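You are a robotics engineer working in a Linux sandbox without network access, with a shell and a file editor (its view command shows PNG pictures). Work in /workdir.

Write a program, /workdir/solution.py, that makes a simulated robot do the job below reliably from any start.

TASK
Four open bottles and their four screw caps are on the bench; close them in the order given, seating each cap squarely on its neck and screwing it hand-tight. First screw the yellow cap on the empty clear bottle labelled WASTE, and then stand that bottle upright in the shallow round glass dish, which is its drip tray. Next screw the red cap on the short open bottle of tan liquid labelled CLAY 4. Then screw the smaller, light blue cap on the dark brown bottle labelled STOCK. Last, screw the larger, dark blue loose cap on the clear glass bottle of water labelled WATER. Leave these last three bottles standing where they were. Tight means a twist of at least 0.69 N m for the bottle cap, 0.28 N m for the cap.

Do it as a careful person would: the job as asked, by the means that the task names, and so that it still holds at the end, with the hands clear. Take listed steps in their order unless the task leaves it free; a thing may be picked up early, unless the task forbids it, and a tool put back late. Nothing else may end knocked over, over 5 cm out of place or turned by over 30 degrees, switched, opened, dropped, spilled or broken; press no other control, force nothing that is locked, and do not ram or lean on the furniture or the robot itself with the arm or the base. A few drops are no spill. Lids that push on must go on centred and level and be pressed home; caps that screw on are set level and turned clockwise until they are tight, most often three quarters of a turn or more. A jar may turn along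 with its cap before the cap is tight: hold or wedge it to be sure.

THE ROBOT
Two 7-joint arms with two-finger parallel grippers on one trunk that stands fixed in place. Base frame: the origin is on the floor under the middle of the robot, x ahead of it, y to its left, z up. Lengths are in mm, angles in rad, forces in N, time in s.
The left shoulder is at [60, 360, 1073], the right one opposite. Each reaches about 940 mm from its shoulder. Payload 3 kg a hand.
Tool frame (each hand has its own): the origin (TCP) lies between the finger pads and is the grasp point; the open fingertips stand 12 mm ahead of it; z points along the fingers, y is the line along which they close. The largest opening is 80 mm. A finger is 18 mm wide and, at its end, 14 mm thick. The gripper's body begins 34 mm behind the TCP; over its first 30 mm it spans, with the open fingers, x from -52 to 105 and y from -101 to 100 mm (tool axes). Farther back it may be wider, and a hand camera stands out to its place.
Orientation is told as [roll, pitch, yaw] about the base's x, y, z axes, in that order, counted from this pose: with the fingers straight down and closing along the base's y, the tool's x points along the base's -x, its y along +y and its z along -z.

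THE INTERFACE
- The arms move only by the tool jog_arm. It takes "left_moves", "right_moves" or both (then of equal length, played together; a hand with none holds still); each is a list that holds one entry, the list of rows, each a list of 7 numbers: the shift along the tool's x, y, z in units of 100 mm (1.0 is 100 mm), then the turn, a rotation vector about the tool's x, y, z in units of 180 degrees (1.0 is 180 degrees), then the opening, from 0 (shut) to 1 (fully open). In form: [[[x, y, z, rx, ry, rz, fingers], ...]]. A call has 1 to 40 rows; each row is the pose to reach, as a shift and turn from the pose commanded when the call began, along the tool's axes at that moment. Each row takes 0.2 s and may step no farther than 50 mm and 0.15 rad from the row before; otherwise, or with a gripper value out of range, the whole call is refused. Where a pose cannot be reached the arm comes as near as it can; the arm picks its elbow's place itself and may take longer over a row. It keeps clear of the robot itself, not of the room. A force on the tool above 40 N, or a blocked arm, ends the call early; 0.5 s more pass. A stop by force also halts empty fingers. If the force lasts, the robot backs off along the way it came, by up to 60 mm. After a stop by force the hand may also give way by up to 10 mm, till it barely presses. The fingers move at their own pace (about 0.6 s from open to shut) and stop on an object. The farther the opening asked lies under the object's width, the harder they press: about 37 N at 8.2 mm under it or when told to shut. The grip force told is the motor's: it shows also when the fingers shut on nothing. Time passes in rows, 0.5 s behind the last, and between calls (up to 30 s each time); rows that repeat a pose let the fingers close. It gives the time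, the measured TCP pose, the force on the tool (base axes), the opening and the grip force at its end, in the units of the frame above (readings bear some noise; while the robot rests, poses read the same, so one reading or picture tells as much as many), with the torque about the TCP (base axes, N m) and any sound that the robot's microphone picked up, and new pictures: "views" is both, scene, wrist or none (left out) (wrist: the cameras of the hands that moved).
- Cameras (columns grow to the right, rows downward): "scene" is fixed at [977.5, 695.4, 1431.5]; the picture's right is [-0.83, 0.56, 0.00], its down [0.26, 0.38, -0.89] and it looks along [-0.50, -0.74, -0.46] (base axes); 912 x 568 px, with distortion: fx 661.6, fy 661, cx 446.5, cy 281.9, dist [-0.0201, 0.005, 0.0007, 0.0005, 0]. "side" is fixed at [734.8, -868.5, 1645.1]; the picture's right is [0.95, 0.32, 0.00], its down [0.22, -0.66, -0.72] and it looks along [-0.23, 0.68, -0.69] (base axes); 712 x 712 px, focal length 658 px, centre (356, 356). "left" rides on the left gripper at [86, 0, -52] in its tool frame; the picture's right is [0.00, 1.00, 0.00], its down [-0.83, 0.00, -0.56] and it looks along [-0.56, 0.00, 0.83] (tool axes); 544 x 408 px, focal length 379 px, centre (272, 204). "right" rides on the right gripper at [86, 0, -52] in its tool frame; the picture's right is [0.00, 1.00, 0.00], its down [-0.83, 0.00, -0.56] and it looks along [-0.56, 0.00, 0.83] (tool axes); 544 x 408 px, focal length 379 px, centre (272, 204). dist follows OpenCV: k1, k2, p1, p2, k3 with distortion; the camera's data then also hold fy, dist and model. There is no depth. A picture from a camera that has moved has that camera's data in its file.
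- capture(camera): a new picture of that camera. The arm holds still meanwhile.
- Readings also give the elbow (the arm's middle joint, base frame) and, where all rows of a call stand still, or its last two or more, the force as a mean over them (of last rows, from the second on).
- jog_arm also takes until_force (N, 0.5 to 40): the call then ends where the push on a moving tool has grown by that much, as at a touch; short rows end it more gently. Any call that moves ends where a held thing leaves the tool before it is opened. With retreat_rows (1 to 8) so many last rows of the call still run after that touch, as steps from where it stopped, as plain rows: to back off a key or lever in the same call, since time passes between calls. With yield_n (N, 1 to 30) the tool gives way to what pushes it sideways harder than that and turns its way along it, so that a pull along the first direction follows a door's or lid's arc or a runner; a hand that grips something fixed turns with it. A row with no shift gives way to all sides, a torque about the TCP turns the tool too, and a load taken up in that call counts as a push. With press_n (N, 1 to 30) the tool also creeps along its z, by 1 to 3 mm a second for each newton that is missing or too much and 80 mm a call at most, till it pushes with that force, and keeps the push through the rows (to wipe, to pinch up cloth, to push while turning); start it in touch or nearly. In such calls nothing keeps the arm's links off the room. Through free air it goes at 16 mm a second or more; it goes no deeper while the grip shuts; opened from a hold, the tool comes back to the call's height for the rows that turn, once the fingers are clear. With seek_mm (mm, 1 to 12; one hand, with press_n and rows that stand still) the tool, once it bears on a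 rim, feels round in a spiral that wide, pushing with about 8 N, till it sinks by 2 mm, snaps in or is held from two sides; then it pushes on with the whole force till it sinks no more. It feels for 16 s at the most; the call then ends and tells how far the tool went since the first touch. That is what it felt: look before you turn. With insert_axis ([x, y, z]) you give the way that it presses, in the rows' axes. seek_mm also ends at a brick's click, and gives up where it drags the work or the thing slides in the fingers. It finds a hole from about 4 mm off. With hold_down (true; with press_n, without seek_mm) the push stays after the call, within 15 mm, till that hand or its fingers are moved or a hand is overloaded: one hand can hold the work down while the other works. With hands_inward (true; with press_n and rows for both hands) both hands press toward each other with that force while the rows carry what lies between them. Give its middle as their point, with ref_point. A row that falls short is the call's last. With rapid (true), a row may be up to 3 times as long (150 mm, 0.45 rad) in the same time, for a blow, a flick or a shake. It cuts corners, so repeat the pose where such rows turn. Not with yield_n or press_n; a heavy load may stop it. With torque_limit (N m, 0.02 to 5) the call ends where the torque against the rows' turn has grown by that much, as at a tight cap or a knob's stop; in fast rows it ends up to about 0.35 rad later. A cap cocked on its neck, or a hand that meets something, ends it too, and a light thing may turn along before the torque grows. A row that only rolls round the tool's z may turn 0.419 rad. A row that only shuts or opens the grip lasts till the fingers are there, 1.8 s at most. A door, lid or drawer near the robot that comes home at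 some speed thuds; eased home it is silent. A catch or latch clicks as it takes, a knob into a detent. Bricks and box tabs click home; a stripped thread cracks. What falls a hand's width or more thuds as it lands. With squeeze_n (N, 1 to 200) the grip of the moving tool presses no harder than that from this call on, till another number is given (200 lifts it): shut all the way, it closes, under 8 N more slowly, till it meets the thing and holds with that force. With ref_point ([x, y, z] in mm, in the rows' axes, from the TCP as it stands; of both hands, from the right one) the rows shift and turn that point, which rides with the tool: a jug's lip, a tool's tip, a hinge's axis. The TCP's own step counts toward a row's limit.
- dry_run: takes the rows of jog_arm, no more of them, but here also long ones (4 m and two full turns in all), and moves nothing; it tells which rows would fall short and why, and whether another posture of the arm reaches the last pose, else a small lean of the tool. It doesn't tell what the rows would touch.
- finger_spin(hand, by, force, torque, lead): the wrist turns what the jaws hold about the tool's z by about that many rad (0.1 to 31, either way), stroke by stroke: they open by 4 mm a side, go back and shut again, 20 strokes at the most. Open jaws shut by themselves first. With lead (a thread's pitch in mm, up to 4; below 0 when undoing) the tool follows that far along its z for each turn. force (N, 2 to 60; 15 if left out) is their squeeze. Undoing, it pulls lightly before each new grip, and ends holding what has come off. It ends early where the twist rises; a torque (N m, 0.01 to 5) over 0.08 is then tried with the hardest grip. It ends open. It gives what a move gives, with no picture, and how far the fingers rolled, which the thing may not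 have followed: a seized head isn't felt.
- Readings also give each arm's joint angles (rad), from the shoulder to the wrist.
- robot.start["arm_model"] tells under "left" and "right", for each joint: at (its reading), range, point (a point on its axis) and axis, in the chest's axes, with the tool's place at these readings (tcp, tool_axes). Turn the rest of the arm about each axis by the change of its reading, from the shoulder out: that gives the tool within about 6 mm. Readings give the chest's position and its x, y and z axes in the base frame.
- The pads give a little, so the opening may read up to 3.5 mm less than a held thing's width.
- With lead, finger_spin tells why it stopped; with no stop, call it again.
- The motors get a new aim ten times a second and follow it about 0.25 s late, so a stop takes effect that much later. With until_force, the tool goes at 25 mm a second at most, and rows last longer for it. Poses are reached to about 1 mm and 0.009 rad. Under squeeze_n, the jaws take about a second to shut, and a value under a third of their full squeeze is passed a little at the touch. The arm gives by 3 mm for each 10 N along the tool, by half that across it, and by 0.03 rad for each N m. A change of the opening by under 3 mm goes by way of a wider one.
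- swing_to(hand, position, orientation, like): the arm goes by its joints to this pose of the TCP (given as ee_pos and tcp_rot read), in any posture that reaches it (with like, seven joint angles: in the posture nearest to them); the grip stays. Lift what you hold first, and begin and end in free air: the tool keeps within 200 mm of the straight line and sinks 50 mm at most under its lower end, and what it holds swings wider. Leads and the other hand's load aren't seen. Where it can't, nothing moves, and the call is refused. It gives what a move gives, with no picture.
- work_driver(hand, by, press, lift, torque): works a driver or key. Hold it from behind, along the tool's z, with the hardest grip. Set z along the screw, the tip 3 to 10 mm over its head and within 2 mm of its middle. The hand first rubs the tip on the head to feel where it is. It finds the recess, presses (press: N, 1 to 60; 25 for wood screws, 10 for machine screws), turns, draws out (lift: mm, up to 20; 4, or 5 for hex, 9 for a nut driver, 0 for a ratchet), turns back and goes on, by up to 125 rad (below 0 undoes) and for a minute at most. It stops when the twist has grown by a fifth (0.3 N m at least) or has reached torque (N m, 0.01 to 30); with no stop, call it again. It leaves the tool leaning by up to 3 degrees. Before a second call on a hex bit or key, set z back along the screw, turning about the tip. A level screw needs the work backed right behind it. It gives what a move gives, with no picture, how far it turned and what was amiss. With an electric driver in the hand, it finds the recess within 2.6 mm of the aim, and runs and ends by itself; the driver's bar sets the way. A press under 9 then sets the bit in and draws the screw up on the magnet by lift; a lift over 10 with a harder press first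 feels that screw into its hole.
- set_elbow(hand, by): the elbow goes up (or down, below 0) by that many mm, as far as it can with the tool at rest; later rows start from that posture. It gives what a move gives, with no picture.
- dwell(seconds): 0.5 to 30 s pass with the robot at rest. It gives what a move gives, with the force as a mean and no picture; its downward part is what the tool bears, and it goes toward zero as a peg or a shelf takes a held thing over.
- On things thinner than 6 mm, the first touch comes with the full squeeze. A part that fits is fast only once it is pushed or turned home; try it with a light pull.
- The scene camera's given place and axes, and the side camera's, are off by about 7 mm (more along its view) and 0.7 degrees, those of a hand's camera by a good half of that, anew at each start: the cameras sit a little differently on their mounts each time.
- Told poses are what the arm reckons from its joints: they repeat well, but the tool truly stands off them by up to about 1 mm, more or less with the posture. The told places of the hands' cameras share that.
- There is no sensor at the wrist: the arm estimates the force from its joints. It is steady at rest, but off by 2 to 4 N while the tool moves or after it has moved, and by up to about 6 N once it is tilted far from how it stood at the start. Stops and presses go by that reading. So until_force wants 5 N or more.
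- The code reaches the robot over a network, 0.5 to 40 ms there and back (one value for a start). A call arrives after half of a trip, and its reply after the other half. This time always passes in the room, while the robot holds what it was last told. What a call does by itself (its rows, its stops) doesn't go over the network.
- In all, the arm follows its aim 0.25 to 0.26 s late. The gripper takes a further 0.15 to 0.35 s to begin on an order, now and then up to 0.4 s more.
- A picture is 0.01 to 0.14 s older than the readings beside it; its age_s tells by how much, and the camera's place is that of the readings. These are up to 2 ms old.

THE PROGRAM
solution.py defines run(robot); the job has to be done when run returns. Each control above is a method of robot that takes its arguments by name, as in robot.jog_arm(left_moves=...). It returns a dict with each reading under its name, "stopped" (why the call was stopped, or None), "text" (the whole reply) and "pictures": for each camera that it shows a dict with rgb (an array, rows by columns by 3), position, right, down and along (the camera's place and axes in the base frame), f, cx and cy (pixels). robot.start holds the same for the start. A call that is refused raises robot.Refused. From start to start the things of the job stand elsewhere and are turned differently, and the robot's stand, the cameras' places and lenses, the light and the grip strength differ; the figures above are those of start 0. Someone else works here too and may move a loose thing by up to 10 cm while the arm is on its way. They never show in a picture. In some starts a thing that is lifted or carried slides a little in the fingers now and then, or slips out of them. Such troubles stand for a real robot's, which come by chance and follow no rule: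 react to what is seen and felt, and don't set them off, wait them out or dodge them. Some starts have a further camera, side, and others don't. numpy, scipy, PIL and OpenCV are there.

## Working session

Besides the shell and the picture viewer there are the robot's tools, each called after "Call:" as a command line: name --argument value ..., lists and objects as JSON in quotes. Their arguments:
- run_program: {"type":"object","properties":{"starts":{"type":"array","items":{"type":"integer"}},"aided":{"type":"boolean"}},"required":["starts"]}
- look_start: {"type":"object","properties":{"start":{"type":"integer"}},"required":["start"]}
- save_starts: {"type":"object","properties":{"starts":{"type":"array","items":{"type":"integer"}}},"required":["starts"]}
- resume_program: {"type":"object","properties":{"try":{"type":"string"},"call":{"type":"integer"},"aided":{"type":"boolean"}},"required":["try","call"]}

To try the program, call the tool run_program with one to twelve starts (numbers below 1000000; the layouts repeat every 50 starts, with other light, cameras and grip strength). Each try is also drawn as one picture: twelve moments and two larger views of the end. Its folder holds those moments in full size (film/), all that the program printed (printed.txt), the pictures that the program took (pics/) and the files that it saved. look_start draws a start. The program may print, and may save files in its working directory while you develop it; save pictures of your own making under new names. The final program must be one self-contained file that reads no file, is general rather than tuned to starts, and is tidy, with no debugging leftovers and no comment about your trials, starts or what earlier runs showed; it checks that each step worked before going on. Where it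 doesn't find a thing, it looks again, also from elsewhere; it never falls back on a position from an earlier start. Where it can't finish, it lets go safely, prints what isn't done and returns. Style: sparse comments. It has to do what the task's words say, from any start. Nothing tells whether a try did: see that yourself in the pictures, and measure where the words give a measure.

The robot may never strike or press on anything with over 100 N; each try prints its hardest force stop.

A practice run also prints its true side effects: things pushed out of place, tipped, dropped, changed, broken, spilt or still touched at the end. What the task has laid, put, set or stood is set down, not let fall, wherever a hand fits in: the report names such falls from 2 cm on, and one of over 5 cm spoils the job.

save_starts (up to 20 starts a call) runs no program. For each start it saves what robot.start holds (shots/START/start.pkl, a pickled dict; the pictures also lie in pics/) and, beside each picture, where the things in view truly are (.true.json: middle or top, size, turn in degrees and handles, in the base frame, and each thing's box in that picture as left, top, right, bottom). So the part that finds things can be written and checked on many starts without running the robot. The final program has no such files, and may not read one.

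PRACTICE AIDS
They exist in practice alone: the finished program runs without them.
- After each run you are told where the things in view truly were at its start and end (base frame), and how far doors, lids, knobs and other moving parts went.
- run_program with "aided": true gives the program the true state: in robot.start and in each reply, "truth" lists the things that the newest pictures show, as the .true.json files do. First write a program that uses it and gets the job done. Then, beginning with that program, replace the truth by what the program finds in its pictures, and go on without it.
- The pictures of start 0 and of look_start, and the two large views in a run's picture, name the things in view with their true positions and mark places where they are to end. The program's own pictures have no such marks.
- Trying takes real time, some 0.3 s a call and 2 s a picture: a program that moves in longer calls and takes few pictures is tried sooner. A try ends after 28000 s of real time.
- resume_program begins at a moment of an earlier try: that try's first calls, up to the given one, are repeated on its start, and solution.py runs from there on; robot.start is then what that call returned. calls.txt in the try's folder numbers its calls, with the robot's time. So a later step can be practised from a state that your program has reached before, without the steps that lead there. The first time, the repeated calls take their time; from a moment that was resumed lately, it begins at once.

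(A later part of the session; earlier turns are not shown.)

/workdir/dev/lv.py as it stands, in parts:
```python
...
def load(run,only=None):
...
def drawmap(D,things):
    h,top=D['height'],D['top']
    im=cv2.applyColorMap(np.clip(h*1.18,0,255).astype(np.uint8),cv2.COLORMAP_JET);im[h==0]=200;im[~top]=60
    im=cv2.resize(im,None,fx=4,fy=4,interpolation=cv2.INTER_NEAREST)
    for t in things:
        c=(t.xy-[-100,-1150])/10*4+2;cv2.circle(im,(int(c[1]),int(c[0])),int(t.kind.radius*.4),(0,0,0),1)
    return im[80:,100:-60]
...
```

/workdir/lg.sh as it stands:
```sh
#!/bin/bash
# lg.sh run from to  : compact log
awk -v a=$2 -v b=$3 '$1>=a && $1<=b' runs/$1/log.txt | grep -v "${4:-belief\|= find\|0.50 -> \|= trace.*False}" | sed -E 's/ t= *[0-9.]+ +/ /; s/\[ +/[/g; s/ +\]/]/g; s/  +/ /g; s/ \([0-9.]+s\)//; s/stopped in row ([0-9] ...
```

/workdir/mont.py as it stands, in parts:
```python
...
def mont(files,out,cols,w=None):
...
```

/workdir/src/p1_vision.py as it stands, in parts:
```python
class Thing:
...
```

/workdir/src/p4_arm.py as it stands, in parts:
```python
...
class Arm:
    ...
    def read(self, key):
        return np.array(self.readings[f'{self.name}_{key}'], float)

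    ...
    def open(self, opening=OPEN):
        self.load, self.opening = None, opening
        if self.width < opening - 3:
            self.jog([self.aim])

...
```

```bash
cd /workdir; cat > dev/sl.py <<'E'
import pickle,sys,numpy as np,glob
np.set_printoptions(precision=1,suppress=True)
for r in sorted(glob.glob(f'runs/{sys.argv[1]}_*')):
    D=pickle.load(open(r+'/views.pkl','rb'));o=r[5:]
    for d in D['views']:
        if d['load'] and d['truth']:
            c=[t for t in d['truth'] if 'cap' in t['name'] and np.linalg.norm(np.array(t['centre'])-d['tcp'])<40]
            if c: v=(np.array(c[0]['centre'])-d['tcp'])@d['tool'];o+=f" {d['n']}{d['load'][0]}:{v[0]:.0f},{v[2]:.0f},{c[0]['tilt']}"
    print(o)
E
python3 dev/sl.py 009;python3 dev/sl.py 008; W=170 ./lg.sh 009_start9 98 130; W=250 ./lg.sh 009_start6 99 109; for r in runs/009_*; do grep -o "g=[0-9.]*" $r/log.txt | sort -t= -k2 -n | tail -1; done | xargs
```

```text
009_start0 46y:0,9,0 48y:0,9,0 50y:-0,9,0 60r:0,11,0 62r:0,16,1 64r:0,19,2 80l:1,10,0 82l:1,9,0 84l:1,9,0 97d:-1,9,0 100d:-1,11,0 102d:-0,11,0
009_start10 58y:1,9,0 60y:0,9,0 62y:1,9,0 72r:2,11,0 74r:1,11,0 76r:2,12,0 87l:0,8,0 89l:0,8,0 91l:-0,8,0 101d:-2,8,0 103d:-3,9,0 105d:-2,9,0
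009_start2 47y:0,9,0 49y:2,9,0 51y:0,9,0 61r:1,11,0 63r:2,12,0 65r:1,12,0 80l:2,9,0 82l:3,9,0 84l:2,9,0 98d:4,8,0 100d:3,8,1 102d:5,7,0
009_start3 44y:-1,9,0 46y:-1,9,0 48y:-1,8,0 58r:0,11,0 60r:0,12,0 62r:1,12,0 75l:-0,9,0 77l:0,9,0 79l:0,9,0 91d:-1,9,0 93d:0,9,0 95d:-0,9,0
009_start4 44y:-1,9,0 46y:-1,9,0 48y:-1,9,0 59r:0,10,0 61r:0,11,1 63r:0,11,0 76l:-0,10,0 78l:0,10,0 80l:-0,9,0 93d:-0,8,0 95d:-1,9,0 97d:-0,9,0
009_start5 44y:0,9,0 46y:-0,9,0 48y:-0,9,0 58r:-0,11,0 60r:-0,12,0 62r:0,11,0 74l:-1,9,0 76l:-1,10,0 78l:-1,10,0 91d:-0,10,0 93d:0,10,0 95d:-0,9,0
009_start6 44y:5,9,0 46y:5,9,0 48y:6,9,0 60r:10,8,0 62r:10,9,0 64r:11,8,1 77l:-2,9,0 79l:-1,9,0 81l:-2,9,0 91d:-0,9,0 93d:-1,9,0 95d:-0,9,0
009_start7 44y:-0,9,0 46y:-1,8,0 48y:0,9,0 60r:-0,11,0 62r:-0,11,0 64r:0,13,0 76l:0,8,0 78l:1,8,0 80l:1,9,0 91d:-0,8,0 93d:1,9,0 95d:1,8,0
009_start8 44y:-1,8,0 46y:-1,8,0 48y:-1,8,0 58r:1,11,0 60r:0,11,0 62r:-0,11,0 74l:-0,9,0 76l:-1,13,1 78l:-1,13,1 94d:2,9,0 96d:0,9,0 98d:1,9,0
009_start9 44y:-1,9,0 46y:-1,9,0 48y:-1,9,0 58r:-1,11,0 60r:-1,11,0 62r:-1,11,0 74l:0,8,0 76l:-1,8,0 78l:-0,8,0 88d:0,9,0 90d:-1,8,0 92d:-0,8,0
008_start0 69y:2,-6,139 77y:2,-2,132 123y:10,7,180 133y:11,7,163 134y:11,7,163 155y:3,9,180 180y:4,9,180
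008_start1 49y:1,8,0 57y:1,9,7 72y:3,9,1 170W:-1,9,0 187r:-0,12,0 305l:-0,9,0 406d:-1,9,1
 98 r 4 uf9 p=[570.1 -230.9 923.7] r=[-0.3 0. 4.] F=[1.6 0.9 -0.2] M=[-0.08 0.11 -0.07] w=79.8 g=0.1
 99 r 1 {'squeeze_n': 200.0} p=[570. -230.8 923.7] r=[-0.3 0. 4.] F=[1.6 0.9 -0.4] M=[-0.07 0.15 -0.08] w=55.6 g=40.2
100 r 25 p=[558.9 -469.9 1034.5] r=[0.1 0.1 167.3] F=[1.1 0. -1.3] M=[0.12 0.1 0.08] w=55.3 g=37.7
101 r 2 p=[558.8 -469. 956.] r=[0.2 0.3 167.2] F=[1.2 1.7 -1.2] M=[0.04 0.19 0.] w=55.3 g=38.6
102 r 1 p=[560.2 -470.8 954.6] r=[0.2 -0.3 167.7] F=[1.2 0.9 -0.7] M=[-0.12 0.13 0.11] w=55.3 g=37.9
103 r 1 p=[560.1 -470.8 954.4] r=[0.2 -0.3 167.7] F=[1. 0.8 -0.7] M=[-0.15 0.11 0.08] w=55.3 g=38.0
104 r 19 uf6.0 p=[560.7 -470.8 923.7] r=[0.2 -0.2 167.7] F=[0.8 1.9 1.1] M=[-0.12 0.03 0.08] w=55.3 g=37.4 ['TOUCH 18]
105 r 1 p=[560.3 -470.6 923.7] r=[0.2 -0.2 167.7] F=[1. 1.7 -0.3] M=[-0.09 0.04 -0.02] w=65.1 g=0.1
106 r 1 p=[560.2 -470.7 926.8] r=[0.2 -0.2 167.7] F=[1.7 1.5 -0.2] M=[-0.1 0.13 -0.07] w=65.1 g=0.0
107 r 7 p=[559.9 -470.7 926.8] r=[-0.1 -34.8 167.8] F=[-0.9 1. 0.4] M=[-0.01 -0.1 0.11] w=65.1 g=0.1
108 r 1 p=[560. -470.7 923.8] r=[-0.1 -34.9 167.8] F=[-1.2 1. 1.8] M=[0.03 -0.23 0.19] w=65.1 g=0.0
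109 r 1 {'squeeze_n': 200.0} p=[560.9 -471.1 923.8] r=[0. -35.2 167.8] F=[-1. 1.3 1.7] M=[0.01 -0.25 0.23] w=54.9 g=39.6
110 r 1 p=[560. -469.8 954.6] r=[-0.1 -35.2 167.7] F=[-0.3 2.3 -0.7] M=[-0.04 0.04 0.22] w=55.6 g=39.4
111 r 16 p=[559.8 -469.8 955.] r=[-0.3 54.8 167.7] F=[2.4 3. -4.1] M=[-0.32 -0.34 -0.3] w=53.5 g=40.1
112 r 19 uf6.0 p=[559.7 -468.8 928.2] r=[-0.5 54.9 167.6] F=[3.1 2.8 -1.] M=[-0.35 -0.13 -0.4] w=53.5 g=40.0 ['TOUCH 16]
113 r 1 p=[559.8 -470.2 928.] r=[-0.4 54.9 167.6] F=[2.9 2.5 -1.7] M=[-0.35 -0.13 -0.36] w=64.8 g=0.2
114 r 1 p=[559.8 -470.2 930.8] r=[-0.4 54.9 167.6] F=[3.4 2.5 -2.7] M=[-0.38 -0.11 -0.39] w=64.8 g=0.1
115 r 16 p=[559.6 -469. 930.5] r=[0.3 -35. 167.7] F=[-0.9 1.1 0.2] M=[-0.02 -0.12 0.] w=64.8 g=0.2
116 r 3 p=[580.5 -473.5 927.8] r=[0.3 -35. 167.7] F=[0.2 1.8 1.7] M=[-0.07 -0.05 0.09] w=64.8 g=0.0
117 r 1 {'squeeze_n': 200.0} p=[580.8 -474. 927.9] r=[0.3 -35.1 167.6] F=[-0.1 2.1 1.4] M=[-0.06 -0.04 0.29] w=55.6 g=40.2
118 r 2 p=[559.7 -470.7 955.] r=[0.2 -35.1 167.6] F=[0.6 1.7 0.2] M=[-0.01 0.04 0.12] w=55.6 g=40.3
119 r 16 p=[560.3 -470.7 954.8] r=[0.4 54.7 168.3] F=[2.5 1.5 -3.5] M=[-0.27 -0.3 -0.22] w=55.6 g=40.2
120 r 19 uf6.0 p=[560.3 -471.5 926.4] r=[0.1 54.7 168.1] F=[3. 3.2 -1.2] M=[-0.27 -0.23 -0.34] w=55.6 g=40.0 ['TOUCH 17]
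121 r 1 p=[560.4 -471.4 926.4] r=[0.1 55. 168.] F=[3.1 3. -1.5] M=[-0.23 -0.2 -0.32] w=64.8 g=0.1
122 r 1 p=[559.5 -470.9 928.7] r=[0.1 55. 168.1] F=[2.9 2.9 -2.3] M=[-0.29 -0.24 -0.34] w=64.8 g=0.1
123 r 1 p=[559.5 -471. 928.7] r=[0.1 55. 168.1] F=[2.7 3.1 -2.] M=[-0.31 -0.23 -0.4] w=79.8 g=0.0
124 r 1 p=[559.5 -470.7 959.5] r=[0.1 54.8 168.] F=[3.2 2.8 -3.5] M=[-0.31 -0.29 -0.43] w=79.8 g=0.0
125 r 10 p=[559.6 -470.6 960.1] r=[-0.1 0.3 167.9] F=[0.9 0.7 -0.9] M=[-0.06 0.18 0.06] w=79.8 g=0.0
125 >> let_go right
126 r 5 p=[558.7 -470.6 1084.7] r=[-0.1 0.4 167.9] F=[1.2 0.5 0.] M=[-0.02 0.1 -0.08] w=71.8 g=0.1
127 r 1 p=[560.9 -472.2 1084.6] r=[-0.1 -0.2 167.8] F=[1. 0.5 0.7] M=[-0.14 0.1 -0.02] w=71.8 g=0.1
128 r 2 view p=[561. -471.9 1084.5] r=[-0.1 -0.2 167.9] F=[0.9 0.4 0.6] M=[-0.12 0.04 -0.06] w=71.8 g=0.1
128 >> overlook [560.83 -471.62] 0
129 r 21 p=[442.6 -445.4 1276.3] r=[0. 6.4 3.7] F=[0.6 1.3 -1.] M=[-0.11 0.11 -0.12] w=71.8 g=0.1
130 r 2 p=[430.1 -441.9 1290.6] r=[-0.1 7.2 -12.8] F=[0.5 0.4 0.1] M=[-0.01 0.08 -0.05] w=71.8 g=0.0
 99 r 12 p=[415.9 -599.1 1288.2] r=[0.1 -0.2 -34.1] F=[-0.6 -0.5 -0.2] M=[-0.05 0.23 0.04] w=71.6 g=0.1
100 r 1 p=[415.2 -600.4 1290.3] r=[0.2 -0.3 -34.1] F=[0.8 -0.1 -0.6] M=[0.09 0.4 -0.01] w=71.6 g=0.0
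101 l 1 p=[437.9 570.5 1290.5] r=[0. 0.1 29.1] F=[0.2 -0.2 0.4] M=[-0.02 0.04 0.1] w=79.6 g=0.0
102 l 12 p=[690.1 234.2 1085.1] r=[-0.2 0.2 -11.4] F=[0. -0.1 -0.2] M=[-0.07 -0.01 0.13] w=79.6 g=0.1
103 l 1 p=[688.8 235. 1085.5] r=[0.1 -0.3 -11.3] F=[0.2 0.7 0.] M=[-0.04 0.06 0.07] w=79.6 g=0.0
104 l 4 uf9 p=[688.4 235.4 929.] r=[0.1 -0.3 -11.3] F=[-0.1 -0.1 1.] M=[-0.02 0.08 0.12] w=79.6 g=0.0
105 l 1 {'squeeze_n': 200.0} p=[688.4 235.4 929.] r=[0.1 -0.3 -11.3] F=[0.2 0.2 0.8] M=[-0.06 0.08 0.13] w=53.6 g=34.9
106 l 21 p=[681. 231. 949.2] r=[-0.3 0.2 146.7] F=[-0.7 0.1 0.2] M=[-0.02 -0.1 0.09] w=53.6 g=34.8 ['left hand out of reach, approached as far as the arm can: row 21 (row 21: joint 7 at its end (1 is at the shou']
107 l 2 p=[680.9 231.3 949.] r=[-0.3 0.2 146.7] F=[-0.7 0.5 0.4] M=[-0.04 -0.13 0.12] w=53.6 g=34.5 ['left hand out of reach, approached as far as the arm can: row 1 (row 1: joint 7 at its end (1 is at the should']
107 !! TROUBLE set_upright Trouble('the left hand did not get through')
107 >> recover 
108 l 19 p=[681.3 231.4 1023.9] r=[0.3 0.2 146.8] F=[-0.3 -0.1 -0.5] M=[-0.08 0.04 -0.03] w=53.6 g=34.5 ['left hand out of reach, approached as far as the arm can: row 2 (row 2: joint 7 at its end (1 is at the should']
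108 !! TROUBLE recover Trouble('the left hand did not get through')
108 >> recover 
109 l 17 p=[681. 230.4 1047.] r=[0. -0.3 146.8] F=[0. 0.3 -0.9] M=[-0.06 0.18 0.06] w=53.6 g=35.1 ['left hand out of reach, approached as far as the arm can: row 1 (row 1: joint 7 at its end (1 is at the should']
109 !! TROUBLE recover Trouble('the left hand did not get through')
109 >> recover 
g=37.4 g=28.5 g=36.6 g=34.4 g=39.5 g=30.8 g=35.6 g=35.4 g=30.7 g=40.3
```

```bash
cd /workdir && OMP_NUM_THREADS=1 python3 - <<'E'
__name__='x'
exec(open('dev/lv.py').read())
ims=[]
for s in (0,2,3,4,5,6,7,8,9,10):
    D=pickle.load(open(f'runs/009_start{s}/views.pkl','rb'))
    ims.append(drawmap(D,[Thing(t[0],t[1]) for t in D['views'][20]['things']])[0 if s==10 else 130:][:260])
mont.mont(ims,'v/m.png',2)
E
```

```text
(no output)
```

View /workdir/v/m.png

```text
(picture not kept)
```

```bash
cd /workdir && sed -n '106,109p' runs/009_start6/calls.txt | cut -c1-600; for r in runs/009_*; do tail -1 $r/log.txt | cut -c14-; done; W=170 ./lg.sh 009_start6 34 44 "= trace"; OMP_NUM_THREADS=1 python3 dev/lv.py 3 009_start6:26,27,28,29,30,31,32,33,34,35,36,41,44,57,60
```

```text
106 234.1 s jog_arm
107 234.8 s jog_arm
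108 235.8 s jog_arm
109 236.5 s jog_arm
mounts [array([-4.53,  1.23, -1.63,  4.43, -1.7 , -0.44]), array([ 0.67,  2.05,  2.21, -1.07,  0.02, -3.86])]
mounts [array([ 0.22, -2.45, -2.31, -0.14, -2.29, -1.11]), array([-0.56, -0.69, -5.68, -0.3 ,  1.34,  1.61])]
mounts [array([ 4.06,  3.38, -1.74, -1.75,  0.56, -0.22]), array([-3.63,  1.3 ,  3.83, -4.41, -0.02,  3.8 ])]
mounts [array([ 2.73,  1.92, -0.9 , -4.46,  2.52, -1.84]), array([-0.15, -2.79, -4.85, -1.41,  0.64, -0.43])]
mounts [array([-0.46,  3.29,  1.22, -3.04,  3.41,  1.07]), array([-0.26, -0.69, -2.68, -0.76,  0.2 ,  1.15])]
mounts [array([-0.47, -3.88, -6.02, -1.37, -0.05, -3.89]), array([-2.02, -1.41,  2.86, -0.55,  0.24, -1.29])]
mounts [array([ 0.61,  1.36, -2.53, -5.88,  7.25, -0.49]), array([ 1.85, -0.19, -6.5 ,  4.58,  2.36,  2.46])]
mounts [array([ 3.21,  0.18, -6.76, -3.54,  0.49, -1.06]), array([ 0.82,  3.27,  0.78,  0.22, -1.17,  1.35])]
mounts [array([-2.85,  0.3 ,  1.46,  0.04,  0.49, -1.41]), array([ 1.  ,  2.93,  1.29, -2.1 , -2.7 ,  2.32])]
mounts [array([-0.63,  3.81,  5.07,  2.85, -0.04,  3.45]), array([ 1.74, -0.96,  2.69,  3.41, -0.71, -0.68])]
 34 l 2 view p=[650.2 42. 1180.] r=[0. -0.1 -177.3] F=[-0.3 0.7 0.9] M=[-0.07 0.07 0.13] w=79.9 g=0.0
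 35 l 6 p=[713.3 2.7 1140.4] r=[0.2 0.2 136.3] F=[-0.8 -0.7 2.] M=[-0.01 -0.06 0.04] w=79.9 g=0.0
 36 l 2 view p=[713.7 2.8 1139.9] r=[0.2 0.2 136.6] F=[-0.1 -0.1 0.9] M=[-0.06 0.02 0.05] w=79.9 g=0.0
 36 >> review [753.75 310.3]
 36 >> overlook [753.75 310.3] 0
 37 l 20 p=[657.7 249.8 1251.6] r=[0.1 5. -61.1] F=[-0.3 -0.3 0.1] M=[0.09 -0.04 0.] w=79.9 g=0.1
 38 l 7 p=[619.5 319.2 1290.3] r=[0. 6.6 -4.] F=[-0.8 -0.3 0.5] M=[0.03 -0.08 0.04] w=79.9 g=0.1
 39 l 2 view p=[619.4 319.3 1290.2] r=[0. 6.7 -4.3] F=[-0.8 -0.5 0.5] M=[0.06 -0.06 0.05] w=79.9 g=0.0
 39 = belief yellow cap@[752.58 310.88]^0.0 -> (1.00, 0.96) 
 39 = confirm yellow cap@[753.75 310.3]^0.0 view39 0.50 -> True yellow cap@[752.58 310.88]^0.0
 39 = capping yellow cap@[752.58 310.88]^0.0 -> (-0.07, Stroke(left tilt 0 71..-229)) 
 39 >> grasp left yellow cap@[752.58 310.88]^0.0 -0.07 0.00
 39 >> hover left yellow cap@[752.58 310.88]^0.0 -0.07 0.00
 40 l 6 p=[752.7 311.3 1085.7] r=[0. 0.1 -4.1] F=[-0.8 0.7 1.6] M=[-0.06 -0.07 0.02] w=79.9 g=0.0
 41 l 2 view p=[752.8 311.3 1085.3] r=[0. 0. -4.] F=[-0.6 1.4 0.9] M=[-0.16 -0.03 0.02] w=79.9 g=0.1
 41 = belief yellow cap@[755.37 313.]^0.0 -> (1.00, 0.81) 
 41 = confirm yellow cap@[752.58 310.88]^0.0 view41 -> True yellow cap@[755.37 313.]^0.0
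 42 l 4 uf9 p=[755.4 312.6 921.8] r=[0. 0.1 -4.] F=[-0.4 0.4 0.8] M=[-0.16 -0.12 0.22] w=72.0 g=0.0
 43 l 1 {'squeeze_n': 200.0} p=[755.4 312.6 922.] r=[0. 0.1 -4.1] F=[0. 0.3 0.6] M=[-0.16 -0.08 0.19] w=55.8 g=35.3
 44 l 2 view p=[755.4 312.6 922.] r=[0. 0.1 -4.1] F=[-0.3 0.4 0.4] M=[-0.17 -0.1 0.19] w=55.8 g=35.5
 44 TRUE bottle cap (750.0, 313.0, 913.0) -90.0 0 [900.0, 926.0]
```

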